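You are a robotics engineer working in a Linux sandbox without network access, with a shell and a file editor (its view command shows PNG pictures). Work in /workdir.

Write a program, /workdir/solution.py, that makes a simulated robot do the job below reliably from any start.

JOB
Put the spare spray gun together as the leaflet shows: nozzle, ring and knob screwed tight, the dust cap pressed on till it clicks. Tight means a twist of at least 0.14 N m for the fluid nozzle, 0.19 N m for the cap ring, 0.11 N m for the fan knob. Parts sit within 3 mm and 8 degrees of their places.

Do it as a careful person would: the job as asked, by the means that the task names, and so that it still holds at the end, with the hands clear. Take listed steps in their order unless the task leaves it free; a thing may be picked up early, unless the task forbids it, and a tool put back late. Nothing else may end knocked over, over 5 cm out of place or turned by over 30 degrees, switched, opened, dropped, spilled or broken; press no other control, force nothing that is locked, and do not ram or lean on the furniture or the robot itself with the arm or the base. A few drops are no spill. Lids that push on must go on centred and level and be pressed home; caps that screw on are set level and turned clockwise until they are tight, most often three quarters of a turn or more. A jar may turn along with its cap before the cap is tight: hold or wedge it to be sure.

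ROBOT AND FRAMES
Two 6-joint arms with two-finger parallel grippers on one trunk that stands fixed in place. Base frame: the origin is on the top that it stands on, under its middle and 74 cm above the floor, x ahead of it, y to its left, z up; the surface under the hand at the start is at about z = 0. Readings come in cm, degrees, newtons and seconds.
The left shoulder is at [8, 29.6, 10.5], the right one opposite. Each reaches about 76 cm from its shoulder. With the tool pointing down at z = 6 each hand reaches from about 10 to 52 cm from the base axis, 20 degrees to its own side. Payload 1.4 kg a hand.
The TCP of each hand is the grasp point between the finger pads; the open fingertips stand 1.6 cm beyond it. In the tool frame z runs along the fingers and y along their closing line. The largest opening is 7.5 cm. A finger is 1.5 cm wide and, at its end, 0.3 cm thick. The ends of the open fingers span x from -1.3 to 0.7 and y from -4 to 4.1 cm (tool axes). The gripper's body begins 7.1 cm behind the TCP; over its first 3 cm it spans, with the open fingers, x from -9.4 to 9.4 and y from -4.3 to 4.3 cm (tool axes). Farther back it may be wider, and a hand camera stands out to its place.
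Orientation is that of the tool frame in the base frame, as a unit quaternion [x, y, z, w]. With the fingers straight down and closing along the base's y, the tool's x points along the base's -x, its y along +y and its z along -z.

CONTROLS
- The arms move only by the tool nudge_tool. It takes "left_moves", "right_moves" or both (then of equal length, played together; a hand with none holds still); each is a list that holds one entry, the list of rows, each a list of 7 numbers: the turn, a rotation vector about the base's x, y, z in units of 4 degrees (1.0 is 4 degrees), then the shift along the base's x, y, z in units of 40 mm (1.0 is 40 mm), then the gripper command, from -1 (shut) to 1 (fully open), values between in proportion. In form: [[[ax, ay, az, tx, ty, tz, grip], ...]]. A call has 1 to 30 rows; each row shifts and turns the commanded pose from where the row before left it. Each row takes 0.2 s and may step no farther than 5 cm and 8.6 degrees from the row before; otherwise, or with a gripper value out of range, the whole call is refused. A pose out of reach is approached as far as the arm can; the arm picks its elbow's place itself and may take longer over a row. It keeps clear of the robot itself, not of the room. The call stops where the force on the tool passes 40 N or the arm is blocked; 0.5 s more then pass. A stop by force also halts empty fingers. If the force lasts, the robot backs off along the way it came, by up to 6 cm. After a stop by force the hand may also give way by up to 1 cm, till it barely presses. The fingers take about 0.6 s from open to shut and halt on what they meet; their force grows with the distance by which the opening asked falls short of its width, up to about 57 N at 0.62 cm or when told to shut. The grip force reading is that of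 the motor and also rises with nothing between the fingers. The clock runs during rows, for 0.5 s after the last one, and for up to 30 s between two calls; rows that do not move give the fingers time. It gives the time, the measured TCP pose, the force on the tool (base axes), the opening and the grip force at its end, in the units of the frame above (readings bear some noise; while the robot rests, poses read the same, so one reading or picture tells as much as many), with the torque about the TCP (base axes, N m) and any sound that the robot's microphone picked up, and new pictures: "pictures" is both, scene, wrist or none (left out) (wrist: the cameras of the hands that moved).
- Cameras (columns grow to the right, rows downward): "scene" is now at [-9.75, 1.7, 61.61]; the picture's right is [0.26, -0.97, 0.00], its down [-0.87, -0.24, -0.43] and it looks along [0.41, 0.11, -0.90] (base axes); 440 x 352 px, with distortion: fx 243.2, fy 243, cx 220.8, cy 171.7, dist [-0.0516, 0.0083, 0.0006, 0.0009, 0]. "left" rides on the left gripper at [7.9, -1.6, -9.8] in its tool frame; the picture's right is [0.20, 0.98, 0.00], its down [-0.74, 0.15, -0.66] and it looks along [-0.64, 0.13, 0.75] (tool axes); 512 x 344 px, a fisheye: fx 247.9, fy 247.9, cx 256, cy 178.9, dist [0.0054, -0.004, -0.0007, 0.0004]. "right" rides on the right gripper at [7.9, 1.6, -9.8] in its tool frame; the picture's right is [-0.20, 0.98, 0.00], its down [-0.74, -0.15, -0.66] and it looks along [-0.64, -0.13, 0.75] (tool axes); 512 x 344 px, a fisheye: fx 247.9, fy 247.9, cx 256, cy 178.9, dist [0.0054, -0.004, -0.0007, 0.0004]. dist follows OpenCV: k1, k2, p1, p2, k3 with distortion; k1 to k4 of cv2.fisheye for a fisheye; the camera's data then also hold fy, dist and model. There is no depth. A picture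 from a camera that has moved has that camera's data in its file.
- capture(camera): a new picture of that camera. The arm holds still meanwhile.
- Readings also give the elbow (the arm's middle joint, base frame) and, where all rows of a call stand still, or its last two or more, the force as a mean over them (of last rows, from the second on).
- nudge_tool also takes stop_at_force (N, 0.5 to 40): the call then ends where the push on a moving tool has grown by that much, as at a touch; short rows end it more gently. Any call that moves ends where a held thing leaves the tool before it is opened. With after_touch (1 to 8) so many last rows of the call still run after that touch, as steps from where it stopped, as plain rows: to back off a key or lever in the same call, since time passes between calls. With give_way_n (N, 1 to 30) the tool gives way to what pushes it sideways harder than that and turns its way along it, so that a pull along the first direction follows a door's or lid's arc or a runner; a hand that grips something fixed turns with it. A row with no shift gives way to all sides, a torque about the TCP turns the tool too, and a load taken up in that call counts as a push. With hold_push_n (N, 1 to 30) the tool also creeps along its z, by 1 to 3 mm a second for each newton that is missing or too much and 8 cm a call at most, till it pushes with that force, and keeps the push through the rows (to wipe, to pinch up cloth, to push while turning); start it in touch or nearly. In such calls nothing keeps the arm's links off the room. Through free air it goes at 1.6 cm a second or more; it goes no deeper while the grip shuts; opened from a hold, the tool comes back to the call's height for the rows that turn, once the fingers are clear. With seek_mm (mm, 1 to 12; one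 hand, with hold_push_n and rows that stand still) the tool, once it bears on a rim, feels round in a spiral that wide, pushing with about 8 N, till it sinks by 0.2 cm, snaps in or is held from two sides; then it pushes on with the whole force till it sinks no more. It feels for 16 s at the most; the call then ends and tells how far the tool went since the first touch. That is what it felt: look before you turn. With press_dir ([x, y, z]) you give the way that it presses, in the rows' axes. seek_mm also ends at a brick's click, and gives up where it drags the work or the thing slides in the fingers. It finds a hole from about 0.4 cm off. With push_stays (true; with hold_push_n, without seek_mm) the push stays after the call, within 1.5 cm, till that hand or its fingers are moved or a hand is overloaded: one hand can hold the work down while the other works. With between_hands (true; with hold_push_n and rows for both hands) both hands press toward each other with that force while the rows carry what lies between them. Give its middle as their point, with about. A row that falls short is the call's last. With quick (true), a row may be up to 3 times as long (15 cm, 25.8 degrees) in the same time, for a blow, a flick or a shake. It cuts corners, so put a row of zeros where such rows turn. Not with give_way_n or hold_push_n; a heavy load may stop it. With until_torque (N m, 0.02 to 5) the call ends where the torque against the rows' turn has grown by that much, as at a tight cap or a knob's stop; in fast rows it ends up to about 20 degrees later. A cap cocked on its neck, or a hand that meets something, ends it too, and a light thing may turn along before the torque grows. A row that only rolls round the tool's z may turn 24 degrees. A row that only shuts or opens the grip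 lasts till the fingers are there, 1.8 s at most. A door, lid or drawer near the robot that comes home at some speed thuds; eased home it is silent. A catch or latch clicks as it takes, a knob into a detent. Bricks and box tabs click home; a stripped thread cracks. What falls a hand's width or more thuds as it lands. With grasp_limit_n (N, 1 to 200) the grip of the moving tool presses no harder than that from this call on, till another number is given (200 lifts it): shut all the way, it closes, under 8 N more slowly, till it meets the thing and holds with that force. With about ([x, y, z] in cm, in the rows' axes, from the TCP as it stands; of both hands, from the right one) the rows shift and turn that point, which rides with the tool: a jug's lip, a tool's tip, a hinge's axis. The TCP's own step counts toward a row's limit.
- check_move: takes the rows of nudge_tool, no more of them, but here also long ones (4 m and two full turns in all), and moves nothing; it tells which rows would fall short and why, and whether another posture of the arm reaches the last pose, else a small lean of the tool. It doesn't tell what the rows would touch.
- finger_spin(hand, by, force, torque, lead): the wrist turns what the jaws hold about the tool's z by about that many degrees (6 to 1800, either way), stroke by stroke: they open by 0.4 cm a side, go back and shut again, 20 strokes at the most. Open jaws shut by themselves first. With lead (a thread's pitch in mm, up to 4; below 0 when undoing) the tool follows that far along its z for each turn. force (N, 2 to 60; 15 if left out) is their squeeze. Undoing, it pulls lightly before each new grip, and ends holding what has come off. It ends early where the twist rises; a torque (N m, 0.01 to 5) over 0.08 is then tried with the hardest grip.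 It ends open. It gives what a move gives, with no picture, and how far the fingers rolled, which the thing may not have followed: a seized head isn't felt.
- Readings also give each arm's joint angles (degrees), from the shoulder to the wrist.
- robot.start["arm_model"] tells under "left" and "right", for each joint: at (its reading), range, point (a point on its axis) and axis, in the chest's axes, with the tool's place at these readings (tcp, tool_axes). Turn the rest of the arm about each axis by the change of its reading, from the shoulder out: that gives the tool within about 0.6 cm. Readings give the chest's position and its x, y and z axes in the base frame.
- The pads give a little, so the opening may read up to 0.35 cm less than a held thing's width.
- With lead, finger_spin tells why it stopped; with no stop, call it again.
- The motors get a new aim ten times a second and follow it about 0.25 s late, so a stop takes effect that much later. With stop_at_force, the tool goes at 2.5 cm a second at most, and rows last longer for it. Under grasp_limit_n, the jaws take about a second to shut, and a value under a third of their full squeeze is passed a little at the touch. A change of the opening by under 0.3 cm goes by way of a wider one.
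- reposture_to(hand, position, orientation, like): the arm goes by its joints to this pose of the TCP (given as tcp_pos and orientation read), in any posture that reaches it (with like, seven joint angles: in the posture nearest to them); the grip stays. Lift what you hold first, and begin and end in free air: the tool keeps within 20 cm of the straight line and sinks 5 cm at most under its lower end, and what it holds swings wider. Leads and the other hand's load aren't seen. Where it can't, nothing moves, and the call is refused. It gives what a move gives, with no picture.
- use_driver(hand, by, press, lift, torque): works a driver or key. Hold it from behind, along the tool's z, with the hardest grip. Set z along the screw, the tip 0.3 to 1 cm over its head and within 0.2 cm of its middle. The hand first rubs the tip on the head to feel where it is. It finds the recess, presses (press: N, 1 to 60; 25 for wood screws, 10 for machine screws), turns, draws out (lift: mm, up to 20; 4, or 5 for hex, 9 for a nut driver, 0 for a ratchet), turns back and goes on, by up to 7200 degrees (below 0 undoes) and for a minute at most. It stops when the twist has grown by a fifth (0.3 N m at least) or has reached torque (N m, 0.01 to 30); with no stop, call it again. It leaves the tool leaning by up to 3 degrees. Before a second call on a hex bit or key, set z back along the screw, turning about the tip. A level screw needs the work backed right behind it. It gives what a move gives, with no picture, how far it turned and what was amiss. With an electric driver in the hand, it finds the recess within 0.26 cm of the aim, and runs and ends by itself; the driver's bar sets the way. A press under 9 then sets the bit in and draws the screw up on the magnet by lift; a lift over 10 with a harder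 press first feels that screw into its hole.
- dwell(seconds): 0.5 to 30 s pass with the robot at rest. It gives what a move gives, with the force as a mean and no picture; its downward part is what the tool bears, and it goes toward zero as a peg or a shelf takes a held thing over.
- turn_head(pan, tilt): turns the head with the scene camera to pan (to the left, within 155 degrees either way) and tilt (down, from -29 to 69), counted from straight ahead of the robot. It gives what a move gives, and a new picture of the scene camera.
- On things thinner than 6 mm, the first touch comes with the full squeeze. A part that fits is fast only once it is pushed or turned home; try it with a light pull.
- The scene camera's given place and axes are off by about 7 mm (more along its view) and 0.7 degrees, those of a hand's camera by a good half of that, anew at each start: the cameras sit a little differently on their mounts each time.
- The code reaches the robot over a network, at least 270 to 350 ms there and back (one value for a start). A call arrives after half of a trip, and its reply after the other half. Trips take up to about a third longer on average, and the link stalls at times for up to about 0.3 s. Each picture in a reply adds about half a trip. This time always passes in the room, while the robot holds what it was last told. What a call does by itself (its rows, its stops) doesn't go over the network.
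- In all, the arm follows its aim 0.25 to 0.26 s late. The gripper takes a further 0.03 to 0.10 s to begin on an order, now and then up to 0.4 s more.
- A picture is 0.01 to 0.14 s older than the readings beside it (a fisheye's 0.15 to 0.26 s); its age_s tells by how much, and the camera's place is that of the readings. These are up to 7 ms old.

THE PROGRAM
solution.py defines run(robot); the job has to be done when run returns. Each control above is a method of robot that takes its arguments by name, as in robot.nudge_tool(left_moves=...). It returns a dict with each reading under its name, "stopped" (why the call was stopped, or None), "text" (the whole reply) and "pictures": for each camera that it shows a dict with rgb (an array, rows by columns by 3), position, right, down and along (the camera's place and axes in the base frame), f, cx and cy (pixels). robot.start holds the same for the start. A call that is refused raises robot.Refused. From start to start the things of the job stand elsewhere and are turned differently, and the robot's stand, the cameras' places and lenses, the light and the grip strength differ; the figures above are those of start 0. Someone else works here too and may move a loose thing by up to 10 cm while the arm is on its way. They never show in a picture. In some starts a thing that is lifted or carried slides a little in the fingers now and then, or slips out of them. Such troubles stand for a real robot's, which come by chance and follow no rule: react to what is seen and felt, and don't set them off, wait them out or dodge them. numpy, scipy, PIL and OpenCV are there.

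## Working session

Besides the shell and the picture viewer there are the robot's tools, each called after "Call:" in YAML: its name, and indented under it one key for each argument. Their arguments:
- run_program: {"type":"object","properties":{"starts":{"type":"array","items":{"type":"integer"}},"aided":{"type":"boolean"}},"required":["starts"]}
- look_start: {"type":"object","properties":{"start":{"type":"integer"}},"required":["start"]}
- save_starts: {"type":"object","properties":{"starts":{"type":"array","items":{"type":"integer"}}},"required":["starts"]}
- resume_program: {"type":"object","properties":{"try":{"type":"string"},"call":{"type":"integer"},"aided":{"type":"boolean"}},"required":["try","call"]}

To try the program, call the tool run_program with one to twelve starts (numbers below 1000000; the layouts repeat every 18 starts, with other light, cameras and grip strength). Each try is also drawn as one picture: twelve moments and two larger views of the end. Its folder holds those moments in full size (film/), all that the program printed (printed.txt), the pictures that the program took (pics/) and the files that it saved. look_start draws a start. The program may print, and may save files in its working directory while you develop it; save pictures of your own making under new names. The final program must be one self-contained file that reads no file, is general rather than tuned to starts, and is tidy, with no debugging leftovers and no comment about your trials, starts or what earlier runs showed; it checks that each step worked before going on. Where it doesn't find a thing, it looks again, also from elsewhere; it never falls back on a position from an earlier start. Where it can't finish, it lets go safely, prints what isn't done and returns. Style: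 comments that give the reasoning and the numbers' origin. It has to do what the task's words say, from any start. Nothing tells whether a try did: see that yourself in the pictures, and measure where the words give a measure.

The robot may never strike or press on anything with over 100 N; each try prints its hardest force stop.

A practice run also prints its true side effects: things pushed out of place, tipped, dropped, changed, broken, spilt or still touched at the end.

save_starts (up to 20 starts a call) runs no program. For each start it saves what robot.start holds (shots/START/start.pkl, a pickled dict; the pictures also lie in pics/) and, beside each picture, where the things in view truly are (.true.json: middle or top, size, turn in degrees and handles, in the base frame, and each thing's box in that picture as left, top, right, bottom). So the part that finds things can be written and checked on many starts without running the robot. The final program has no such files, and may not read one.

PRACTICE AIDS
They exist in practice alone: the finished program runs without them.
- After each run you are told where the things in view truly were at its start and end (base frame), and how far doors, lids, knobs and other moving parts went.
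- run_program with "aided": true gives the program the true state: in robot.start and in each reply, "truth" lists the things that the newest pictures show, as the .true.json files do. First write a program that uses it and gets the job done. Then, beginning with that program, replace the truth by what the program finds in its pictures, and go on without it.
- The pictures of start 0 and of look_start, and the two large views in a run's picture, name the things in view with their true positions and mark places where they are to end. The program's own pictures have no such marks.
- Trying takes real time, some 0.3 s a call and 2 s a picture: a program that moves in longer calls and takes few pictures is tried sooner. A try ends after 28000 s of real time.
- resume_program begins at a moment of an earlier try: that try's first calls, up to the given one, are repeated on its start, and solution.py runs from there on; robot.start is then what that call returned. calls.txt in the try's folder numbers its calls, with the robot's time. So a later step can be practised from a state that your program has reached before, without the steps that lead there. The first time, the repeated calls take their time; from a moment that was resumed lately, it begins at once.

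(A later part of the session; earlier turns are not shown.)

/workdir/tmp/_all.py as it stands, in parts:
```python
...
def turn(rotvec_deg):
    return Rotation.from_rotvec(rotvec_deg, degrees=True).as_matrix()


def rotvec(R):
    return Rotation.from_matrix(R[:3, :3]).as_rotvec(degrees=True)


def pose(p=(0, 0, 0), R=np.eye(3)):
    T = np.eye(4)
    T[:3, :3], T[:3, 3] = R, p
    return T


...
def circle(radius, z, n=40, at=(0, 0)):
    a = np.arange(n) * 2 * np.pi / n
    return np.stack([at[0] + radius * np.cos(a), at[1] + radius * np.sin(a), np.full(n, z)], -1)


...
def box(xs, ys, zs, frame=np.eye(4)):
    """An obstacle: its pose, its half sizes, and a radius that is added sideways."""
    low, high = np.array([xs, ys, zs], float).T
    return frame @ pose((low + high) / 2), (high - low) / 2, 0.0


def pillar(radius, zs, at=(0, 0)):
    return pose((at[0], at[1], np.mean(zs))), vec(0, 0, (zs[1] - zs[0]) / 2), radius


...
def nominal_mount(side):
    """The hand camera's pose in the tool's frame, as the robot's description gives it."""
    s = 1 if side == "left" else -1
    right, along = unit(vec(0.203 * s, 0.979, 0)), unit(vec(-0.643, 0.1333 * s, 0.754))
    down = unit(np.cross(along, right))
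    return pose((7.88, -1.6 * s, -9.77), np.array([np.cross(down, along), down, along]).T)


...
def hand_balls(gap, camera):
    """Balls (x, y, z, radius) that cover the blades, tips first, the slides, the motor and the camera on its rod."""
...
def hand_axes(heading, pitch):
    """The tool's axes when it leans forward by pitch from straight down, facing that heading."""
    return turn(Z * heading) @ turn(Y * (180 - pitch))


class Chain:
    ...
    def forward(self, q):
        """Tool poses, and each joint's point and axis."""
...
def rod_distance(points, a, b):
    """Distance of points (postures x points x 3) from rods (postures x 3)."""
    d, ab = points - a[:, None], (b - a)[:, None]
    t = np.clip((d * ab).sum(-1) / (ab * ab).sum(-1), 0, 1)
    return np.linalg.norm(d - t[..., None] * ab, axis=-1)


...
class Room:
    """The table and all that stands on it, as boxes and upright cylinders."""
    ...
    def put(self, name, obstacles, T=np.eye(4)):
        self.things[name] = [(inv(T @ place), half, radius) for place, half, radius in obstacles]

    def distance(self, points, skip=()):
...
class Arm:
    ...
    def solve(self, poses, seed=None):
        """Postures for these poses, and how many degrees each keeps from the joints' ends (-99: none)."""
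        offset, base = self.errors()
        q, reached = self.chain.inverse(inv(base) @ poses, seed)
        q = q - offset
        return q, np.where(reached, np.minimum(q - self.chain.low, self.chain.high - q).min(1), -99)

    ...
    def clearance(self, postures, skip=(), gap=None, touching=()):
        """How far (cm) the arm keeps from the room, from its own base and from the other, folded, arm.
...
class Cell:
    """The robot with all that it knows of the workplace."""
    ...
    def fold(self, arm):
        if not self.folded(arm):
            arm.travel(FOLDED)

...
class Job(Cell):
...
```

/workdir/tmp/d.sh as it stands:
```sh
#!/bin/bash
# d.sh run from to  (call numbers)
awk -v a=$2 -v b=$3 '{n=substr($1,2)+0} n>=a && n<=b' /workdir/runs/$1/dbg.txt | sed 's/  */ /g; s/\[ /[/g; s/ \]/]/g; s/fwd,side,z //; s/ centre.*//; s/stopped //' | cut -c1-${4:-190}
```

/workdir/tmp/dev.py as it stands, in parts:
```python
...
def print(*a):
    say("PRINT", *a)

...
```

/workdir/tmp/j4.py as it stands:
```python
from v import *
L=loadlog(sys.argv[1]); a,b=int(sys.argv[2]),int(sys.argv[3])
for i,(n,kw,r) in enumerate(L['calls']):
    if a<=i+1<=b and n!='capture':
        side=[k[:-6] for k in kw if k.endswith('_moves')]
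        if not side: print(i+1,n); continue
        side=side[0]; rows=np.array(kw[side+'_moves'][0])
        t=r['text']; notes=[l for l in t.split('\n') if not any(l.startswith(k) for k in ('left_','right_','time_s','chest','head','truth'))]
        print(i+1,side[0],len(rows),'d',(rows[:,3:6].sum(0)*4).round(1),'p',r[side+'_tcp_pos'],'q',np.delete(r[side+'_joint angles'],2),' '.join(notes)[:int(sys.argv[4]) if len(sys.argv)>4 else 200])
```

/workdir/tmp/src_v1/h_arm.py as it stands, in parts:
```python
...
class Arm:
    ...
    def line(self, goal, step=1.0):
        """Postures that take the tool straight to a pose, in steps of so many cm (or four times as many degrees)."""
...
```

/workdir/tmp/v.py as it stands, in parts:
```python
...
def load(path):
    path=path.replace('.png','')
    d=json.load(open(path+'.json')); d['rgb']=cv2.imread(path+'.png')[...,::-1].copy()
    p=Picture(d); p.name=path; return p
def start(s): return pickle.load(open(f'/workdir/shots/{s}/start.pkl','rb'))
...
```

```bash
cd /workdir/tmp && ./d.sh 016_start7 330 400 170 | head -50; python j4.py 016_start7 338 356 160
```

```text
[330 784s] twist 51>49 at 50 total 1069 M 0.32 [0.14 0.06 14.14] lean [-0.79 0.32] yaw -45 F [0.4 -3.9 -0.3] gap 4.65 
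[331 786s] twist 49>46 at 48 total 1071 M 0.32 [0.12 0.07 14.14] lean [-0.75 0.31] yaw -47 F [0.7 -4.2 0.6] gap 4.65 
[332 787s] twist 46>44 at 45 total 1074 M 0.39 [0.12 0.07 14.14] lean [-0.82 0.28] yaw -50 F [0.3 -4.1 -0.9] gap 4.65 
[333 788s] twist 44>41 at 43 total 1076 M 0.36 [0.12 0.06 14.14] lean [-0.88 0.32] yaw -52 F [2.3 -4.9 0.1] gap 4.65 
[334 789s] twist 41>39 at 40 total 1079 M 0.52 [0.09 0.08 14.14] lean [-0.48 0.33] yaw -54 F [1.9 -5. -0.2] gap 4.65 
[335 791s] twist 39>36 at 40 total 1079 M 1.04 [0.1 0.06 14.12] lean [-0.37 0.99] yaw -55 F [2.6 -7.6 -0.6] gap 4.68 
[339 795s] horns -1.8 gun y 90 TRUE [25.5, 4.0, 17.8] foot 16.0 yaw 89.0 tilt 0
[339 795s] screwed cap ring [0. 0. 15.46] foot 14.05 lean 0 yaw 26 TRUE [25.5, 4.0, 15.4] foot 14.0 yaw 123.0 tilt 0
[339 795s] PRINT the cap ring is on
[339 795s] plan dust cap 0.76 right heading 49 pitch 40 [16.3 -8.71 1.72] foot -0.01 lean 0 yaw 0
[339 795s] take dust cap
[341 802s] look 1.00 [16.51 -8.3 1.85] foot 0.13 lean 0 yaw 0 TRUE [15.4, -8.4, 1.7] foot 0.0 yaw 4.0 tilt 0
[343 804s] look 0.91 [16.49 -8.3 1.84] foot 0.12 lean 1 yaw 0 TRUE [15.4, -8.4, 1.7] foot 0.0 yaw 4.0 tilt 0
[345 806s] look 0.86 [16.41 -8.25 1.87] foot 0.14 lean 1 yaw -0 TRUE [15.4, -8.4, 1.7] foot 0.0 yaw 4.0 tilt 0
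[350 814s] shut 0.06 45 F [0. -0.8 -0.3]
[350 814s] PRINT the fingers closed to 0.1 cm on the dust cap
[353 819s] plan dust cap 0.76 right heading 39 pitch 40 [16.41 -8.25 1.87] foot 0.14 lean 1 yaw -0
[353 819s] take dust cap
[355 823s] look 0.00 [18.29 -7.35 1.77] foot 0.05 lean 1 yaw -0 TRUE [7.7, -18.5, 1.8] foot -0.1 yaw -114.0 tilt 90
[355 823s] PRINT the dust cap is not where it was seen
[356 825s] search dust cap
[358 830s] found [8.88 -18.02 1.8] foot 0.07 lean 0 yaw -0 0.57 TRUE [7.7, -18.5, 1.8] foot -0.1 yaw -114.0 tilt 90
[358 830s] plan dust cap 0.57 left heading -102 pitch 35 [8.88 -18.02 1.8] foot 0.07 lean 0 yaw -0
[359 836s] take dust cap
[361 842s] look 0.07 [8.97 -18.63 1.56] foot -0.16 lean 0 yaw -0 TRUE [7.7, -18.5, 1.9] foot -0.1 yaw -114.0 tilt 90
[361 842s] PRINT the dust cap is not where it was seen
[363 846s] search dust cap
[397 948s] found [8.48 -18.5 1.89] foot 1.89 lean 90 yaw 7 0.87 TRUE [7.7, -18.4, 1.9] foot 0.0 yaw -114.0 tilt 90
[397 948s] plan dust cap 3.6e-07 right heading 157 pitch -25 [8.48 -18.5 1.89] foot 1.89 lean 90 yaw 7
[397 948s] take dust cap
[400 959s] look 0.99 [8.61 -18.38 1.98] foot 1.99 lean 90 yaw -26 TRUE [7.7, -18.4, 1.9] foot 0.0 yaw -114.0 tilt 90
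[400 959s] PRINT the dust cap lies otherwise than it seemed
338 r 7 d [0.6 0.7 5.9] p [26.45, 3.77, 22.25] q [ 64.    5.9  81.4  56.9 106.4  15.6] right joints allow a turn about the tool's z of: [100.0, -140.0]
340 r 21 d [-11.5 -14.3 -15.3] p [15.08, -10.42, 6.95] q [ 73.7 -38.2 147.9  34.3 105.5  16.6] right joints allow a turn about the tool's z of: [110.0, -10.0]
342 r 4 d [ 0.8  0.5 -1.8] p [15.87, -9.97, 5.34] q [ 71.3 -35.  150.3  28.8 104.2  15.6] right joints allow a turn about the tool's z of: [110.0, -130.0]
344 r 4 d [-0.2  0.  -2.7] p [15.76, -10.0, 4.42] q [ 71.6 -34.7 152.4  26.3 104.2  15.7] right hand out of reach, approached as far as the arm can: row 2 (row 2: the arm would meet the robot's body; short by 0.7 cm and 0.0 degrees) right joints allo
346 r 2 d [-0.  -0.  -1.7] p [15.75, -10.01, 4.41] q [ 71.6 -34.7 152.4  26.3 104.2  15.7] right hand out of reach, approached as far as the arm can: row 1 (row 1: the arm would meet the robot's body; short by 1.7 cm and 0.0 degrees) right joints allo
347 r 2 d [-0.1 -0.3 -1.5] p [15.75, -10.01, 4.41] q [ 71.6 -34.7 152.4  26.3 104.2  15.7] right hand out of reach, approached as far as the arm can: row 1 (row 1: the arm would meet the robot's body; short by 1.4 cm and 0.0 degrees) right joints allo
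348 r 2 d [-0.2 -0.4 -1.3] p [15.75, -10.02, 4.4] q [ 71.6 -34.7 152.4  26.3 104.2  15.7] right hand out of reach, approached as far as the arm can: row 1 (row 1: the arm would meet the robot's body; short by 1.4 cm and 0.0 degrees) right joints allo
349 r 2 d [0. 0. 0.] p [15.74, -9.99, 4.2] q [ 71.8 -34.3 152.6  25.8 104.5  15.9] right joints allow a turn about the tool's z of: [110.0, -140.0]
350 r 3 d [0. 0. 0.] p [15.73, -9.99, 4.2] q [ 71.8 -34.3 152.6  25.8 104.5  15.9] right joints allow a turn about the tool's z of: [110.0, -140.0]
351 r 3 d [0. 0. 0.] p [15.73, -9.99, 4.2] q [ 71.8 -34.3 152.6  25.8 104.5  15.9] right joints allow a turn about the tool's z of: [110.0, -140.0]
352 r 2 d [0. 0. 0.] p [15.76, -10.0, 4.19] q [ 71.7 -34.3 152.7  25.8 104.4  15.9] right joints allow a turn about the tool's z of: [110.0, -140.0]
353 r 5 d [0.7 1.5 1.9] p [16.29, -8.65, 5.8] q [ 71.6 -32.  148.4  26.7 104.5  15.8] right joints allow a turn about the tool's z of: [110.0, -150.0]
354 r 7 d [-0.1  0.4  1.6] p [16.2, -8.2, 7.38] q [ 75.6 -27.4 141.4  34.5 112.3  27.1] right joints allow a turn about the tool's z of: [90.0, -160.0]
356 r 3 d [0. 0. 0.] p [16.2, -8.19, 7.39] q [ 75.6 -27.4 141.4  34.5 112.3  27.1] right joints allow a turn about the tool's z of: [90.0, -160.0]
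```

```bash
cd /workdir/tmp && cat v.py | head -60; cat sh.py; grep -l "check_move" ../runs/*/calls.txt | head
```

```text
import sys,json,pickle,glob,os
sys.path.insert(0,'/workdir/tmp')
from crop import crop,sheet
_src=''.join(open(f).read() for f in sorted(glob.glob('/workdir/src/[a-y]_*.py')))
exec(compile(_src,'/workdir/tmp/_all.py','exec'))
open('/workdir/tmp/_all.py','w').write(_src)
np.set_printoptions(precision=2,suppress=True,linewidth=170)
def load(path):
    path=path.replace('.png','')
    d=json.load(open(path+'.json')); d['rgb']=cv2.imread(path+'.png')[...,::-1].copy()
    p=Picture(d); p.name=path; return p
def start(s): return pickle.load(open(f'/workdir/shots/{s}/start.pkl','rb'))
def draw(pic,sets,sc=3,box=None,label=None,margin=15):
    """sets: list of (pixels,color bgr)"""
    allp=np.vstack([s[0] for s in sets]+[np.zeros((0,2))])
    if box is None:
        if len(allp)==0: box=(0,0,*pic.size.astype(int))
        else:
            lo=np.maximum(allp.min(0)-margin,0).astype(int); hi=np.minimum(allp.max(0)+margin,pic.size).astype(int); box=(*lo,*hi)
    x0,y0,x1,y1=box
    im=cv2.resize(np.clip(pic.rgb,0,255).astype(np.uint8)[y0:y1,x0:x1,::-1],None,fx=sc,fy=sc,interpolation=cv2.INTER_CUBIC)
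    for px,col in sets:
        for u,v in px:
            cv2.circle(im,(int(((u-x0+.5)*sc-.5)*16),int(((v-y0+.5)*sc-.5)*16)),12 if sc>2 else 8,col,-1,cv2.LINE_AA,4)
    if pic.fisheye: im=im[::-1,::-1].copy()
    if label: cv2.putText(im,label,(3,12),0,0.4,(0,255,255),1)
    return im
def loadlog(run):
    L=pickle.load(open(f'/workdir/runs/{run}/log.pkl','rb'))
    for r in [L['start']]+[c[2] for c in L['calls']]:
        for v in r['pictures'].values(): v['rgb']=cv2.imdecode(v['rgb'],cv2.IMREAD_UNCHANGED)
    return L
COLS=[(200,60,0),(0,0,220),(0,150,0),(160,0,160),(0,150,200),(80,80,80)]
def plot(series,title='',size=(260,200),lim=None):
    im=np.full((size[1],size[0],3),255,np.uint8); A=np.vstack([np.c_[x,y] for x,y in series])
    lo,hi=(A.min(0),A.max(0)) if lim is None else map(np.array,lim); pad=(hi-lo)*.06+1e-6; lo=lo-pad; hi=hi+pad
    f=lambda p:((np.array(p,float)-lo)/(hi-lo)*size*(1,-1)+(0,size[1])).astype(int)
    for k in (0,1):
        st=10**np.floor(np.log10((hi-lo)[k]/2.5)); st*=5 if (hi-lo)[k]/st>15 else 2 if (hi-lo)[k]/st>8 else 1
        for t in np.arange(np.ceil(lo[k]/st)*st,hi[k],st):
            a,b=(f((t,lo[1])),f((t,hi[1]))) if k==0 else (f((lo[0],t)),f((hi[0],t)))
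            cv2.line(im,tuple(a),tuple(b),(225,225,225),1); cv2.putText(im,f'{t:.3g}' if abs(t)>1e-9 else '0',tuple(a+(2,-2)),0,.3,(90,90,90),1)
    for (x,y),c in zip(series,COLS*9):
        P=f(np.c_[x,y]); cv2.polylines(im,[P.reshape(-1,1,2)],False,c,1,cv2.LINE_AA)
        for p in P: cv2.circle(im,tuple(p),2,c,-1)
    cv2.putText(im,title,(30,12),0,.4,(0,0,0),1); return cv2.copyMakeBorder(im,1,1,1,1,0)
from dims import *
BY={p.name:p for p in PARTS}
def shots(run):
    L=loadlog(run); out=[]
    for s in L['extra']:
        s=dict(s); n,kw,r=L['calls'][s['call']-1]; s['pic']=Picture(r['pictures'][s['side']]); s['truth']=r.get('truth'); s['run']=run; out.append(s)
    return out
def partpose(s):
    cam=s['tool']@s['mount']
    if s['what'] in('held','gripped'): return inv(s['mount'])@s['held']
    if s['what']=='table': return inv(cam)@s['place']
    return inv(cam)@s['gun']@s['fitted'][s['part']]
def tile(s,half=45,sc=3,dots=True):
    p=BY[s['part']]; T=partpose(s); pic=s['pic']; c=pic.project(apply(T,p.middle)); c=np.clip(c,half,pic.size-half-1).astype(int)
    con=Contour(pic,p.pieces,T,[(fingers(round(s['gap'],1)),inv(s['mount']))],spacing=4)
    return draw(pic,[(con.pixels,(0,255,0))] if dots else [],sc,(*(c-half),*(c+half)),f"{s['call']} {s['what']}")
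if __name__=='__main__':
    S=[s for r in sys.argv[1].split(',') for s in shots(r) if len(sys.argv)<3 or s['part'].endswith(sys.argv[2])]
    half=int(sys.argv[3]) if len(sys.argv)>3 else 45
    sheet('/workdir/tmp/a.png',[tile(s,half,int(round(125/half))) for s in S],6)
```

```bash
cd /workdir && cat build.sh && cp -r src tmp/src_v3 && cat > tmp/t_check.py <<'EOF'

def run(robot):
    job = Job(robot); arm = job.arms[1]
    for a in job.arms: job.fold(a)
    def rows(qs):
        T = arm.chain.forward(np.vstack([arm.aim, qs]))[0]
        return [[*(rotvec(b[:3, :3] @ a[:3, :3].T) / 4).tolist(), *((b - a)[:3, 3] / 4).tolist(), 1.0] for a, b in zip(T, T[1:])]
    for q in ([71.6, -34.7, 155.4, 23.3, 104.2, 15.7], [48,-31,142,81,115,104], [0, 0, 100, 50, 90, 0]):
        for n in (1, 10):
            r = robot.check_move(right_moves=[rows(np.linspace(arm.aim, q, n + 1)[1:])])
            print({k: v for k, v in r.items() if k in ('stopped',)}, list(r.keys())[:30], r['text'][:900])
EOF
./build.sh tmp/t_check.py
```

```text
#!/bin/bash
# usage: build.sh [extra files]
cd /workdir; cat src/[a-y]_*.py "$@" > solution.py; python -m py_compile solution.py && wc -l solution.py
2183 solution.py
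```

Call:
run_program:
  starts: [7]
  aided: true

```text
start 7: the program ran to its end; ended at 10 s after 8 calls; force stops 0; side effects: none; picture: runs/017_start7/film.png
truly, at the start (base frame, cm): air baffle middle [26.2, 27.3, 2.2], turned -81.0 degrees; nozzle seal middle [27.1, 21.2, 2.0], turned -81.0 degrees; air cap middle [42.2, -31.4, 1.8], turned -123.0 degrees; fluid nozzle middle [38.1, 12.1, 1.1], turned -83.0 degrees; cap ring middle [23.7, -19.7, 1.4], turned 97.0 degrees; dust cap middle [15.4, -8.4, 1.7], turned 4.0 degrees; fan knob middle [31.1, -29.7, 1.1], turned 82.0 degrees; peg board middle [26.6, 24.3, 1.2], turned -81.0 degrees; leaflet middle [54.1, 5.8, 13.3], turned -87.0 degrees; sealed lacquer tin middle [65.5, -49.0, 3.9], turned -130.0 degrees; painted swatch middle [66.5, 56.0, 0.9], turned -65.0 degrees
truly, at the end (base frame, cm): air baffle middle [26.2, 27.3, 2.2], turned -81.0 degrees; nozzle seal middle [27.1, 21.2, 2.0], turned -81.0 degrees; air cap middle [42.2, -31.4, 1.8], turned -123.0 degrees; fluid nozzle middle [38.1, 12.1, 1.1], turned -83.0 degrees; cap ring middle [23.7, -19.7, 1.4], turned 97.0 degrees; dust cap middle [15.4, -8.4, 1.7], turned 4.0 degrees; fan knob middle [31.1, -29.7, 1.1], turned 82.0 degrees; peg board middle [26.6, 24.3, 1.2], turned -81.0 degrees; leaflet middle [54.1, 5.8, 13.3], turned -87.0 degrees
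{'stopped': None} ['stopped', 'text', 'right hand would fall short', 'truth', 'pictures'] right hand would fall short: row 1 (row 1: the arm would meet the robot's body; short by 1.6 cm and 2.0 degrees; no clear posture reaches the last pose from here; it does with the tool turned by [-7.0, -9.0, -9.0] degrees about the base axes)
{'stopped': None} ['stopped', 'text', 'right hand would fall short', 'truth', 'pictures'] right hand would fall short: row 10 (row 10: the arm would meet the robot's body; short by 1.5 cm and 2.0 degrees; no clear posture reaches the last pose from here; it does with the tool turned by [-7.0, -9.0, -9.0] degrees about the base axes)
{'stopped': None} ['stopped', 'text', 'right hand would fall short', 'truth', 'pictures'] right hand would fall short: row 1 (row 1: the arm would meet the robot's body; short by 4.5 cm and 8.0 degrees; no clear posture reaches the last pose from here)
{'stopped': None} ['stopped', 'text', 'right hand would fall short', 'truth', 'pictures'] right hand would fall short: row 10 (row 10: the arm would meet the robot's body; short by 3.1 cm and 6.0 degrees; no clear posture reaches the last pose from here)
{'stopped': None} ['stopped', 'text', 'every row is in reach', 'truth', 'pictures'] every row is in reach
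{'stopped': None} ['stopped', 'text', 'every row is in reach', 'truth', 'pictures'] every row is in reach
```

```bash
cd /workdir && cat > tmp/t_check.py <<'EOF'

import pickle, time
def run(robot):
    job = Job(robot)
    for a in job.arms: job.fold(a)
    seed = int(abs(robot.start["left_tcp_pos"][0] * 1000 + robot.start["right_tcp_pos"][1] * 77777))
    rng = np.random.default_rng(seed); out = []
    for arm in job.arms:
        def rows(qs):
            T = arm.chain.forward(np.vstack([arm.aim, qs]))[0]
            return [[*(rotvec(b[:3, :3] @ a[:3, :3].T) / 4).tolist(), *((b - a)[:3, 3] / 4).tolist(), 1.0] for a, b in zip(T, T[1:])]
        inward = -np.sign(arm.chain.base[1]); P = []
        for _ in range(12000):
            o = inward * rng.uniform(-60, 110); r = rng.uniform(6, 42)
            z = rng.uniform(1.5, 9) if rng.random() < 0.7 else rng.uniform(9, 35)
            P.append(pose(arm.chain.base + turn(Z * o) @ X * r + Z * z, hand_axes(o + rng.uniform(-140, 140), rng.uniform(-40, 50))))
        q, room = arm.solve(np.array(P)); q = q[room > 1]
        c = arm.clearance(q, ["table"]); ok = (arm.clearance(q) > -1.5)
        w = np.where(c < 7, 1, 0.08) * ok * (c > -1.5)
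        for i in rng.choice(len(q), 450, replace=False, p=w / w.sum()):
            r = robot.check_move(**{f"{arm.side}_moves": [rows(np.linspace(arm.aim, q[i], 5)[1:])]})
            out.append((arm.side, q[i], c[i], r["text"]))
    pickle.dump(out, open("check.pkl", "wb"))
EOF
./build.sh tmp/t_check.py
```

```text
2195 solution.py
```

Call:
run_program:
  starts: [7,11,2,5]

```text
start 7: the program ran to its end; ended at 372 s after 902 calls; force stops 0; side effects: none; picture: runs/018_start7/film.png
truly, at the start (base frame, cm): air baffle middle [26.2, 27.3, 2.2], turned -81.0 degrees; nozzle seal middle [27.1, 21.2, 2.0], turned -81.0 degrees; air cap middle [42.2, -31.4, 1.8], turned -123.0 degrees; fluid nozzle middle [38.1, 12.1, 1.1], turned -83.0 degrees; cap ring middle [23.7, -19.7, 1.4], turned 97.0 degrees; dust cap middle [15.4, -8.4, 1.7], turned 4.0 degrees; fan knob middle [31.1, -29.7, 1.1], turned 82.0 degrees; peg board middle [26.6, 24.3, 1.2], turned -81.0 degrees; leaflet middle [54.1, 5.8, 13.3], turned -87.0 degrees; sealed lacquer tin middle [65.5, -49.0, 3.9], turned -130.0 degrees; painted swatch middle [66.5, 56.0, 0.9], turned -65.0 degrees
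truly, at the end (base frame, cm): air baffle middle [26.2, 27.3, 2.2], turned -81.0 degrees; nozzle seal middle [27.1, 21.2, 2.0], turned -81.0 degrees; air cap middle [42.2, -31.4, 1.8], turned -123.0 degrees; fluid nozzle middle [38.1, 12.1, 1.1], turned -83.0 degrees; cap ring middle [23.7, -19.7, 1.4], turned 97.0 degrees; dust cap middle [15.4, -8.4, 1.7], turned 4.0 degrees; fan knob middle [31.1, -29.7, 1.1], turned 82.0 degrees; peg board middle [26.6, 24.3, 1.2], turned -81.0 degrees; leaflet middle [54.1, 5.8, 13.3], turned -87.0 degrees

start 11: the program ran to its end; ended at 319 s after 902 calls; force stops 0; side effects: none; picture: runs/018_start11/film.png
truly, at the start (base frame, cm): air baffle middle [33.5, 18.1, 2.2], turned -83.0 degrees; nozzle seal middle [34.2, 12.0, 2.0], turned -83.0 degrees; air cap middle [14.7, 7.0, 1.8], turned -77.0 degrees; fluid nozzle middle [17.5, -5.9, 1.1], turned 20.0 degrees; cap ring middle [27.4, -21.5, 1.4], turned 104.0 degrees; fan knob middle [16.6, -23.2, 1.1], turned 137.0 degrees; peg board middle [33.9, 15.2, 1.2], turned -83.0 degrees; leaflet middle [56.5, 7.9, 13.3], turned -94.0 degrees; sealed lacquer tin middle [65.5, -49.0, 3.9], turned -130.0 degrees; painted swatch middle [66.5, 56.0, 0.9], turned -65.0 degrees
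truly, at the end (base frame, cm): air baffle middle [33.5, 18.1, 2.2], turned -83.0 degrees; nozzle seal middle [34.2, 12.0, 2.0], turned -83.0 degrees; air cap middle [14.7, 7.0, 1.8], turned -77.0 degrees; fluid nozzle middle [17.5, -5.9, 1.1], turned 20.0 degrees; cap ring middle [27.4, -21.5, 1.4], turned 104.0 degrees; dust cap middle [16.4, -37.1, 1.7], turned -129.0 degrees; fan knob middle [16.6, -23.2, 1.1], turned 137.0 degrees; peg board middle [33.9, 15.2, 1.2], turned -83.0 degrees; leaflet middle [56.5, 7.9, 13.3], turned -94.0 degrees

start 2: the program ran to its end; ended at 264 s after 902 calls; force stops 0; side effects: none; picture: runs/018_start2/film.png
truly, at the start (base frame, cm): air baffle middle [26.6, 21.1, 2.2], turned -90.0 degrees; nozzle seal middle [26.6, 14.9, 2.0], turned -90.0 degrees; air cap middle [20.2, 6.2, 1.8], turned 96.0 degrees; fluid nozzle middle [40.3, 1.3, 1.1], turned 143.0 degrees; cap ring middle [35.7, -15.1, 1.4], turned -46.0 degrees; dust cap middle [42.0, -33.6, 1.7], turned 75.0 degrees; fan knob middle [40.2, 11.3, 1.1], turned -102.0 degrees; peg board middle [26.6, 18.1, 1.2], turned -90.0 degrees; leaflet middle [61.2, -6.1, 13.3], turned -104.0 degrees; sealed lacquer tin middle [70.5, -49.0, 3.9], turned -130.0 degrees; painted swatch middle [71.5, 56.0, 0.9], turned -65.0 degrees
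truly, at the end (base frame, cm): air baffle middle [26.6, 21.1, 2.2], turned -90.0 degrees; nozzle seal middle [26.6, 14.9, 2.0], turned -90.0 degrees; air cap middle [20.2, 6.2, 1.8], turned 96.0 degrees; fluid nozzle middle [40.3, 1.3, 1.1], turned 143.0 degrees; cap ring middle [35.7, -15.1, 1.4], turned -46.0 degrees; dust cap middle [42.0, -33.6, 1.7], turned 75.0 degrees; fan knob middle [40.2, 11.3, 1.1], turned -102.0 degrees; peg board middle [26.6, 18.1, 1.2], turned -90.0 degrees

start 5: the program ran to its end; ended at 340 s after 902 calls; force stops 0; side effects: none; picture: runs/018_start5/film.png
truly, at the start (base frame, cm): air baffle middle [20.1, 42.3, 2.2], turned -62.0 degrees; nozzle seal middle [23.0, 36.8, 2.0], turned -62.0 degrees; air cap middle [21.2, 9.9, 1.8], turned 95.0 degrees; fluid nozzle middle [34.0, 31.3, 1.1], turned 8.0 degrees; cap ring middle [31.7, 6.7, 1.4], turned -112.0 degrees; dust cap middle [55.2, -1.7, 1.7], turned -13.0 degrees; fan knob middle [18.7, 17.6, 1.1], turned 83.0 degrees; leaflet middle [57.2, 27.8, 13.3], turned -76.0 degrees; peg board middle [21.5, 39.7, 1.2], turned -62.0 degrees; sealed lacquer tin middle [70.5, -34.0, 3.9], turned -130.0 degrees
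truly, at the end (base frame, cm): air baffle middle [20.1, 42.3, 2.2], turned -62.0 degrees; nozzle seal middle [23.0, 36.8, 2.0], turned -62.0 degrees; air cap middle [21.2, 9.9, 1.8], turned 95.0 degrees; fluid nozzle middle [34.0, 31.3, 1.1], turned 8.0 degrees; cap ring middle [31.7, 6.7, 1.4], turned -112.0 degrees; dust cap middle [55.2, -1.7, 1.7], turned -13.0 degrees; fan knob middle [18.7, 17.6, 1.1], turned 83.0 degrees; peg board middle [21.5, 39.7, 1.2], turned -62.0 degrees; leaflet middle [57.2, 27.8, 13.3], turned -76.0 degrees
```

```bash
cd /workdir/tmp && cat > k1.py <<'EOF'
from v import *
import re, collections
D=[]
for s in (7,11,2,5):
    for side,q,c,t in pickle.load(open(f'../runs/018_start{s}/check.pkl','rb')): D.append((s,side,q,c,t))
print(collections.Counter(re.sub(r'[-\d.]+','#',d[4])[:200] for d in D).most_common(14))
C=np.array([d[3] for d in D]); bad=np.array(['row 4' in d[4] and 'body' in d[4] for d in D])
for lo in np.arange(-1.5,9,1):
    m=(C>=lo)&(C<lo+1); print(lo,m.sum(),bad[m].sum())
EOF
python k1.py
```

```text
[('every row is in reach', 2996), ("left hand would fall short: row # (row #: the arm would meet the robot's body; short by # cm and # degrees; no clear posture reaches the last pose from here; it does with the tool turned by [#, #, #] ", 196), ("right hand would fall short: row # (row #: the arm would meet the robot's body; short by # cm and # degrees; no clear posture reaches the last pose from here; it does with the tool turned by [#, #, #]", 187), ("left hand would fall short: row # (row #: the arm would meet the robot's body; short by # cm and # degrees; no clear posture reaches the last pose from here)", 93), ("right hand would fall short: row # (row #: the arm would meet the robot's body; short by # cm and # degrees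; no clear posture reaches the last pose from here)", 88), ("right hand would fall short: row # (row #: the arm would meet the robot's body; short by # cm and # degrees; another posture of the arm reaches the last pose)", 15), ("left hand would fall short: row # (row #: the arm would meet the robot's body; short by # cm and # degrees; another posture of the arm reaches the last pose)", 14), ("left hand would fall short: row #, # (row #: the arm would meet the robot's body; short by # cm and # degrees; another posture of the arm reaches the last pose)", 3), ("right hand would fall short: row #, # (row #: the arm would meet the robot's body; short by # cm and # degrees; another posture of the arm reaches the last pose)", 3), ('left hand would fall short: row # (row #: the arm would meet the other arm; short by # cm and # degrees; no clear posture reaches the last pose from here; it does with the tool turned by [#, #, #] deg', 1), ("left hand would fall short: row #, # (row #: the arm would meet the robot's body; short by # cm and # degrees; no clear posture reaches the last pose from here)", 1), ("right hand would fall short: row #, # (row #: the arm would meet the robot's body; short by # cm and # degrees; no clear posture reaches the last pose from here)", 1), ("left hand would fall short: row #, # (row #: the arm would meet the robot's body; short by # cm and # degrees; no clear posture reaches the last pose from here; it does with the tool turned by [#, #, ", 1), ("right hand would fall short: row #, # (row #: the arm would meet the robot's body; short by # cm and # degrees; no clear posture reaches the last pose from here; it does with the tool turned by [#, #,", 1)]
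-1.5 447 292
-0.5 451 156
0.5 466 83
1.5 414 45
2.5 358 15
3.5 348 2
4.5 336 0
5.5 309 0
6.5 171 0
7.5 29 0
8.5 25 0
```

```bash
cd /workdir/tmp && cat > k2.py <<'EOF'
from v import *
class R: pass
D=[]; 
for s in (7,11,2,5):
    r=R(); r.start=start(s); cell=Cell(r)
    raw=pickle.load(open(f'../runs/018_start{s}/check.pkl','rb'))
    for arm in cell.arms:
        q=np.array([x[1] for x in raw if x[0]==arm.side]); t=[x[3] for x in raw if x[0]==arm.side]
        T,p,ax=arm.chain.forward(q)
        for i in range(len(q)): D.append(dict(s=s,side=arm.side,q=q[i],T=T[i],p=p[i],ax=ax[i],bad='short' in t[i],t=t[i],base=arm.chain.base))
    print(s,arm.chain.base,arm.chain.points.round(1).tolist(), arm.chain.at) if s==7 else 0
pickle.dump(D,open('guard.pkl','wb'))
bad=np.array([d['bad'] for d in D]); T=np.array([d['T'] for d in D]); P=np.array([d['p'] for d in D]); B=np.array([d['base'] for d in D])
sgn=np.array([1 if d['side']=='left' else -1 for d in D])
hb=hand_balls(7.5,nominal_mount('left')[:3,3])
pts=np.einsum('nij,nbj->nbi',T[:,:3,:3],hb[None,:,:3]*np.stack([np.ones(len(D)),sgn,np.ones(len(D))],1)[:,None])+T[:,None,:3,3]
G={'tips':slice(0,12),'blade':slice(12,30),'slide':slice(30,42),'motor':slice(42,46),'rod':slice(46,50),'cam':slice(50,51)}
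F={}
for g,sl in G.items():
    for n,(a,b) in {'base':(B,P[:,1]),'upper':(P[:,1],P[:,2]),'fore':(P[:,2],P[:,3]),'pole':(B*0+(-1.5,0,0),B*0+(-1.5,0,40))}.items():
        F[g,n]=(rod_distance(pts[:,sl],a,b)-hb[sl,3]).min(1)
for k in (3,4,5):
    for n,(a,b) in {'base':(B,P[:,1]),'upper':(P[:,1],P[:,2])}.items(): F[f'j{k}',n]=rod_distance(P[:,k:k+1],a,b)[:,0]
left=bad.copy()
for it in range(8):
    best=max(((left&(v<np.sort(v[~bad])[3])).sum(),k) for k,v in F.items()); k=best[1]; thr=np.sort(F[k][~bad])[3]
    print(best,thr.round(2),left.sum()); left&=F[k]>=thr
for i in np.flatnonzero(left)[:25]: print(D[i]['side'],D[i]['q'].round(0),(T[i,:3,3]).round(0),D[i]['t'][78:110],{k[0]:round(F[k][i],1) for k in F if k[1]=='base'})
EOF
python k2.py | cut -c1-260
```

```text
7 [  6. -30.   0.] [[6.0, -30.0, 6.4], [8.0, -30.0, 10.5], [19.7, -29.9, 34.2], [44.8, -29.7, 36.1], [48.5, -29.6, 28.6], [44.4, -29.6, 25.2]] [ 0.48 26.22 73.21 82.66 89.57  0.43]
(np.int64(149), ('blade', 'upper')) 4.57 604
(np.int64(32), ('rod', 'base')) 5.67 455
(np.int64(28), ('tips', 'pole')) 4.01 423
(np.int64(9), ('blade', 'pole')) 2.07 395
(np.int64(7), ('tips', 'upper')) 5.14 386
(np.int64(7), ('motor', 'upper')) 6.99 379
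(np.int64(5), ('rod', 'upper')) 5.36 372
(np.int64(4), ('j3', 'upper')) 12.67 367
left [ 75.  -6. 138.  40.  49. -78.] [4. 5. 2.]  short by 0.6 cm and 2.0 degrees {'tips': np.float64(19.2), 'blade': np.float64(15.5), 'slide': np.float64(16.6), 'motor': np.float64(18.1), 'rod': np.float64(17.8), 'cam': np.float64(17.3), 'j3': np.float64(24.1
left [127.   2. 132.  54. 102. -56.] [ 0. 11.  2.]  short by 11.7 cm and 46.0 degre {'tips': np.float64(14.8), 'blade': np.float64(12.9), 'slide': np.float64(14.6), 'motor': np.float64(17.7), 'rod': np.float64(16.0), 'cam': np.float64(14.8), 'j3': np.float64(2
left [142.   3. 137.  62. 117. -49.] [ 2. 13.  4.] dy; short by 1.9 cm and 8.0 degr {'tips': np.float64(11.3), 'blade': np.float64(9.3), 'slide': np.float64(11.3), 'motor': np.float64(14.3), 'rod': np.float64(13.8), 'cam': np.float64(13.7), 'j3': np.float64(24
left [ 90. -12. 142.  61.  85.  26.] [ 2. 19.  2.]  short by 4.8 cm and 9.0 degrees {'tips': np.float64(7.7), 'blade': np.float64(7.1), 'slide': np.float64(7.9), 'motor': np.float64(11.9), 'rod': np.float64(9.1), 'cam': np.float64(7.5), 'j3': np.float64(22.6),
left [ 89.   1. 133.   2.  86.  -5.] [ 6. -8.  4.]  short by 3.3 cm and 4.0 degrees {'tips': np.float64(34.3), 'blade': np.float64(29.6), 'slide': np.float64(28.0), 'motor': np.float64(24.6), 'rod': np.float64(21.8), 'cam': np.float64(19.9), 'j3': np.float64(2
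left [80. 43. 85. 63. 54. 72.] [ -0. -10.   2.]  short by 2.4 cm and 3.0 degrees {'tips': np.float64(34.5), 'blade': np.float64(32.1), 'slide': np.float64(33.8), 'motor': np.float64(35.7), 'rod': np.float64(39.1), 'cam': np.float64(38.2), 'j3': np.float64(42.0
left [  70.  -18.  141.   67.   66. -113.] [ 8. 15.  3.]  short by 1.5 cm and 6.0 degrees {'tips': np.float64(9.6), 'blade': np.float64(7.3), 'slide': np.float64(9.3), 'motor': np.float64(11.5), 'rod': np.float64(13.5), 'cam': np.float64(16.5), 'j3': np.float6
left [ 68.   6. 138.  71.  73.  22.] [ 3. 21.  4.]  short by 7.3 cm and 16.0 degree {'tips': np.float64(5.0), 'blade': np.float64(5.1), 'slide': np.float64(7.6), 'motor': np.float64(11.9), 'rod': np.float64(11.5), 'cam': np.float64(10.2), 'j3': np.float64(24.1
left [ 91.  19. 116.  68. 109. -37.] [14. 10.  3.]  short by 0.9 cm and 4.0 degrees {'tips': np.float64(16.7), 'blade': np.float64(16.1), 'slide': np.float64(18.3), 'motor': np.float64(22.3), 'rod': np.float64(18.4), 'cam': np.float64(16.4), 'j3': np.float64(3
left [ 66.   9. 122.  40.  60. 107.] [ 8. -5.  5.]  short by 0.4 cm and 1.0 degrees {'tips': np.float64(27.9), 'blade': np.float64(22.7), 'slide': np.float64(23.5), 'motor': np.float64(25.1), 'rod': np.float64(31.3), 'cam': np.float64(34.2), 'j3': np.float64(3
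left [-84.  -3. 141.  62.  71.  42.] [15. 40.  3.]  short by 0.6 cm and 3.0 degrees {'tips': np.float64(8.1), 'blade': np.float64(6.7), 'slide': np.float64(8.5), 'motor': np.float64(12.1), 'rod': np.float64(13.6), 'cam': np.float64(12.9), 'j3': np.float64(22.9
left [ 87. -16. 143.  47.  47. -82.] [-1. 10.  3.]  short by 4.6 cm and 13.0 degree {'tips': np.float64(15.4), 'blade': np.float64(11.5), 'slide': np.float64(12.6), 'motor': np.float64(14.5), 'rod': np.float64(14.0), 'cam': np.float64(13.9), 'j3': np.float64(2
left [ 56. -46. 159.  48. 131.  62.] [20. 23.  3.]  short by 2.4 cm and 1.0 degrees {'tips': np.float64(11.2), 'blade': np.float64(6.3), 'slide': np.float64(6.0), 'motor': np.float64(7.4), 'rod': np.float64(8.7), 'cam': np.float64(8.3), 'j3': np.float64(15.4),
left [ 89. -33. 154.  19.  72. -20.] [2. 6. 5.]  short by 0.9 cm and 2.0 degrees {'tips': np.float64(20.1), 'blade': np.float64(15.2), 'slide': np.float64(14.2), 'motor': np.float64(13.7), 'rod': np.float64(8.9), 'cam': np.float64(7.0), 'j3': np.float64(17.7),
left [110.  -9. 143.  63. 132. 114.] [ 9. 13.  2.]  short by 1.7 cm and 3.0 degrees {'tips': np.float64(11.4), 'blade': np.float64(8.5), 'slide': np.float64(10.1), 'motor': np.float64(11.7), 'rod': np.float64(16.1), 'cam': np.float64(17.8), 'j3': np.float64(22
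left [ 17. -23. 158.  50.  57.  82.] [13. 15.  3.]  short by 0.6 cm and 2.0 degrees {'tips': np.float64(11.0), 'blade': np.float64(5.6), 'slide': np.float64(6.7), 'motor': np.float64(7.4), 'rod': np.float64(13.0), 'cam': np.float64(16.6), 'j3': np.float64(16.0
left [-45. -41. 153.  49.  51. -62.] [22. 36.  5.]  short by 0.4 cm and 0.0 degrees {'tips': np.float64(11.8), 'blade': np.float64(7.1), 'slide': np.float64(7.3), 'motor': np.float64(9.7), 'rod': np.float64(7.0), 'cam': np.float64(6.3), 'j3': np.float64(18.0),
left [85. 55. 50. 83. 88. 15.] [  8. -12.   2.] ort by 1.1 cm and 1.0 degrees; n {'tips': np.float64(38.8), 'blade': np.float64(38.3), 'slide': np.float64(38.7), 'motor': np.float64(42.1), 'rod': np.float64(34.4), 'cam': np.float64(31.1), 'j3': np.float64(49.1
left [ 121.  -23.  154.   40.  114. -112.] [5. 8. 3.]  short by 2.8 cm and 13.0 degree {'tips': np.float64(15.7), 'blade': np.float64(8.7), 'slide': np.float64(9.4), 'motor': np.float64(10.9), 'rod': np.float64(15.3), 'cam': np.float64(20.4), 'j3': np.float64(
left [112. -15. 135.  68. 100. -54.] [ 7. 15.  6.]  short by 0.8 cm and 4.0 degrees {'tips': np.float64(9.1), 'blade': np.float64(7.8), 'slide': np.float64(10.3), 'motor': np.float64(13.9), 'rod': np.float64(13.3), 'cam': np.float64(12.9), 'j3': np.float64(25.
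left [ 62. -28. 149.  57.  86. 103.] [ 8. 14.  2.]  short by 2.1 cm and 3.0 degrees {'tips': np.float64(9.9), 'blade': np.float64(5.6), 'slide': np.float64(6.9), 'motor': np.float64(9.1), 'rod': np.float64(15.1), 'cam': np.float64(18.9), 'j3': np.float64(19.5)
left [ 89.   7. 123.  56.  96. -46.] [11.  8.  2.]  short by 0.8 cm and 3.0 degrees {'tips': np.float64(17.8), 'blade': np.float64(16.4), 'slide': np.float64(17.8), 'motor': np.float64(21.4), 'rod': np.float64(16.9), 'cam': np.float64(14.9), 'j3': np.float64(2
left [  8.  -3. 147.  61. 106. -31.] [14. 36.  2.]  short by 0.7 cm and 2.0 degrees {'tips': np.float64(4.9), 'blade': np.float64(4.1), 'slide': np.float64(5.9), 'motor': np.float64(9.8), 'rod': np.float64(7.1), 'cam': np.float64(6.5), 'j3': np.float64(20.7), 
left [  32.  -28.  148.   64.   63. -100.] [15. 20.  2.]  short by 0.6 cm and 2.0 degrees {'tips': np.float64(7.6), 'blade': np.float64(5.0), 'slide': np.float64(6.6), 'motor': np.float64(8.8), 'rod': np.float64(9.7), 'cam': np.float64(12.4), 'j3': np.float64(
left [114. -24. 149.  32. 105.  30.] [-1. 10.  2.]  short by 6.6 cm and 10.0 degree {'tips': np.float64(17.1), 'blade': np.float64(13.3), 'slide': np.float64(12.8), 'motor': np.float64(14.5), 'rod': np.float64(10.8), 'cam': np.float64(9.1), 'j3': np.float64(19
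```

```bash
cd /workdir/tmp && cat > k3.py <<'EOF'
from v import *
from scipy.optimize import minimize
D=pickle.load(open('guard.pkl','rb')); D=[d for d in D if 'other arm' not in d['t'] and 'row 3' not in d['t'] and 'row 2' not in d['t']]
bad=np.array([d['bad'] for d in D]); T=np.array([d['T'] for d in D]); P=np.array([d['p'] for d in D]); B=np.array([d['base'] for d in D]); S=np.array([d['s'] for d in D])
sgn=np.array([1 if d['side']=='left' else -1 for d in D])
hb=hand_balls(7.5,nominal_mount('left')[:3,3])
pts=np.einsum('nij,nbj->nbi',T[:,:3,:3],hb[None,:,:3]*np.stack([np.ones(len(D)),sgn,np.ones(len(D))],1)[:,None])+T[:,None,:3,3]
r=hb[:,3]
F={}
F['base']=(rod_distance(pts,B,P[:,1])-r).min(1)-5
F['upper']=(rod_distance(pts,P[:,1],P[:,2])-r).min(1)-4.6
room=Room(); room.put("pole", [pillar(5, (0, 4), (-0.5, 0)), pillar(3, (0, 25), (-1.5, 0)), pillar(6, (25, 70), (-5, 0))])
F['pole']=(room.distance(pts,['table'])-r).min(1)
room=Room(); room.put("plates", [box((2, 10), (y - 10.5, y + 10.5), (0, 0.4)) for y in (-30, 30)])
F['plates']=(room.distance(pts,['table'])-r).min(1)
A=np.array(list(F.values())).T; near=A.argmin(1)
for k,n in enumerate(F):
    print(n)
    for s in (7,11,2,5):
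        o=np.delete(A,k,1).min(1)>4.5 if n in('pole','plates') else (near==k)
        print('  ',s,[f"{(bad&o&(S==s)&(A[:,k]>=lo)&(A[:,k]<lo+1)).sum()}/{(o&(S==s)&(A[:,k]>=lo)&(A[:,k]<lo+1)).sum()}" for lo in range(-2,6)])
# picture: lowest-clearance ball positions
im=np.full((700,1400,3),255,np.uint8)
for i in np.argsort(bad):
    if near[i]==2:
        room=Room(); room.put("pole", [pillar(5, (0, 4), (-0.5, 0)), pillar(3, (0, 25), (-1.5, 0))])
        j=(room.distance(pts[i],['table'])-r).argmin(); p=pts[i,j]
        cv2.circle(im,(int(350-p[1]*22),int(400-p[0]*22)),3,(0,0,255) if bad[i] else (0,160,0),-1)
        cv2.circle(im,(int(800+(np.hypot(*p[:2])-r[j])*30),int(680-p[2]*22)),3,(0,0,255) if bad[i] else (0,160,0),-1)
cv2.circle(im,(350,400),110,(0,0,0),1); cv2.line(im,(950,0),(950,700),(0,0,0));cv2.line(im,(1100,0),(1100,700),(0,0,0))
cv2.imwrite('a.png',im)
EOF
python k3.py | cut -c1-260
```

```text
base
   7 ['29/30', '30/53', '16/58', '7/38', '2/42', '2/36', '0/51', '0/32']
   11 ['27/29', '40/69', '13/62', '5/45', '6/52', '2/45', '0/39', '0/37']
   2 ['20/23', '43/67', '13/58', '9/64', '4/60', '3/38', '1/35', '0/44']
   5 ['18/20', '35/56', '13/65', '8/60', '6/42', '1/46', '0/35', '0/35']
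upper
   7 ['4/8', '6/27', '1/17', '1/16', '0/19', '0/28', '0/22', '0/32']
   11 ['4/8', '4/22', '2/19', '1/23', '1/13', '0/23', '0/17', '0/23']
   2 ['3/10', '8/26', '2/23', '0/19', '0/21', '0/22', '0/21', '0/19']
   5 ['3/9', '4/26', '2/21', '0/25', '0/14', '0/28', '0/23', '0/20']
pole
   7 ['8/11', '14/21', '10/25', '3/28', '0/22', '0/18', '0/30', '0/16']
   11 ['3/7', '15/24', '4/18', '5/29', '3/18', '1/21', '0/23', '0/14']
   2 ['10/10', '7/14', '6/21', '2/25', '0/13', '1/20', '0/22', '0/21']
   5 ['9/11', '18/25', '7/26', '3/26', '0/36', '1/19', '0/20', '0/15']
plates
   7 ['0/0', '0/0', '0/0', '0/0', '0/0', '0/4', '0/4', '0/19']
   11 ['0/0', '0/0', '0/0', '0/2', '0/1', '0/3', '0/8', '0/9']
   2 ['0/0', '0/0', '0/0', '0/0', '0/3', '0/2', '0/6', '0/12']
   5 ['0/0', '0/0', '0/0', '0/0', '0/0', '0/3', '0/3', '0/8']
```

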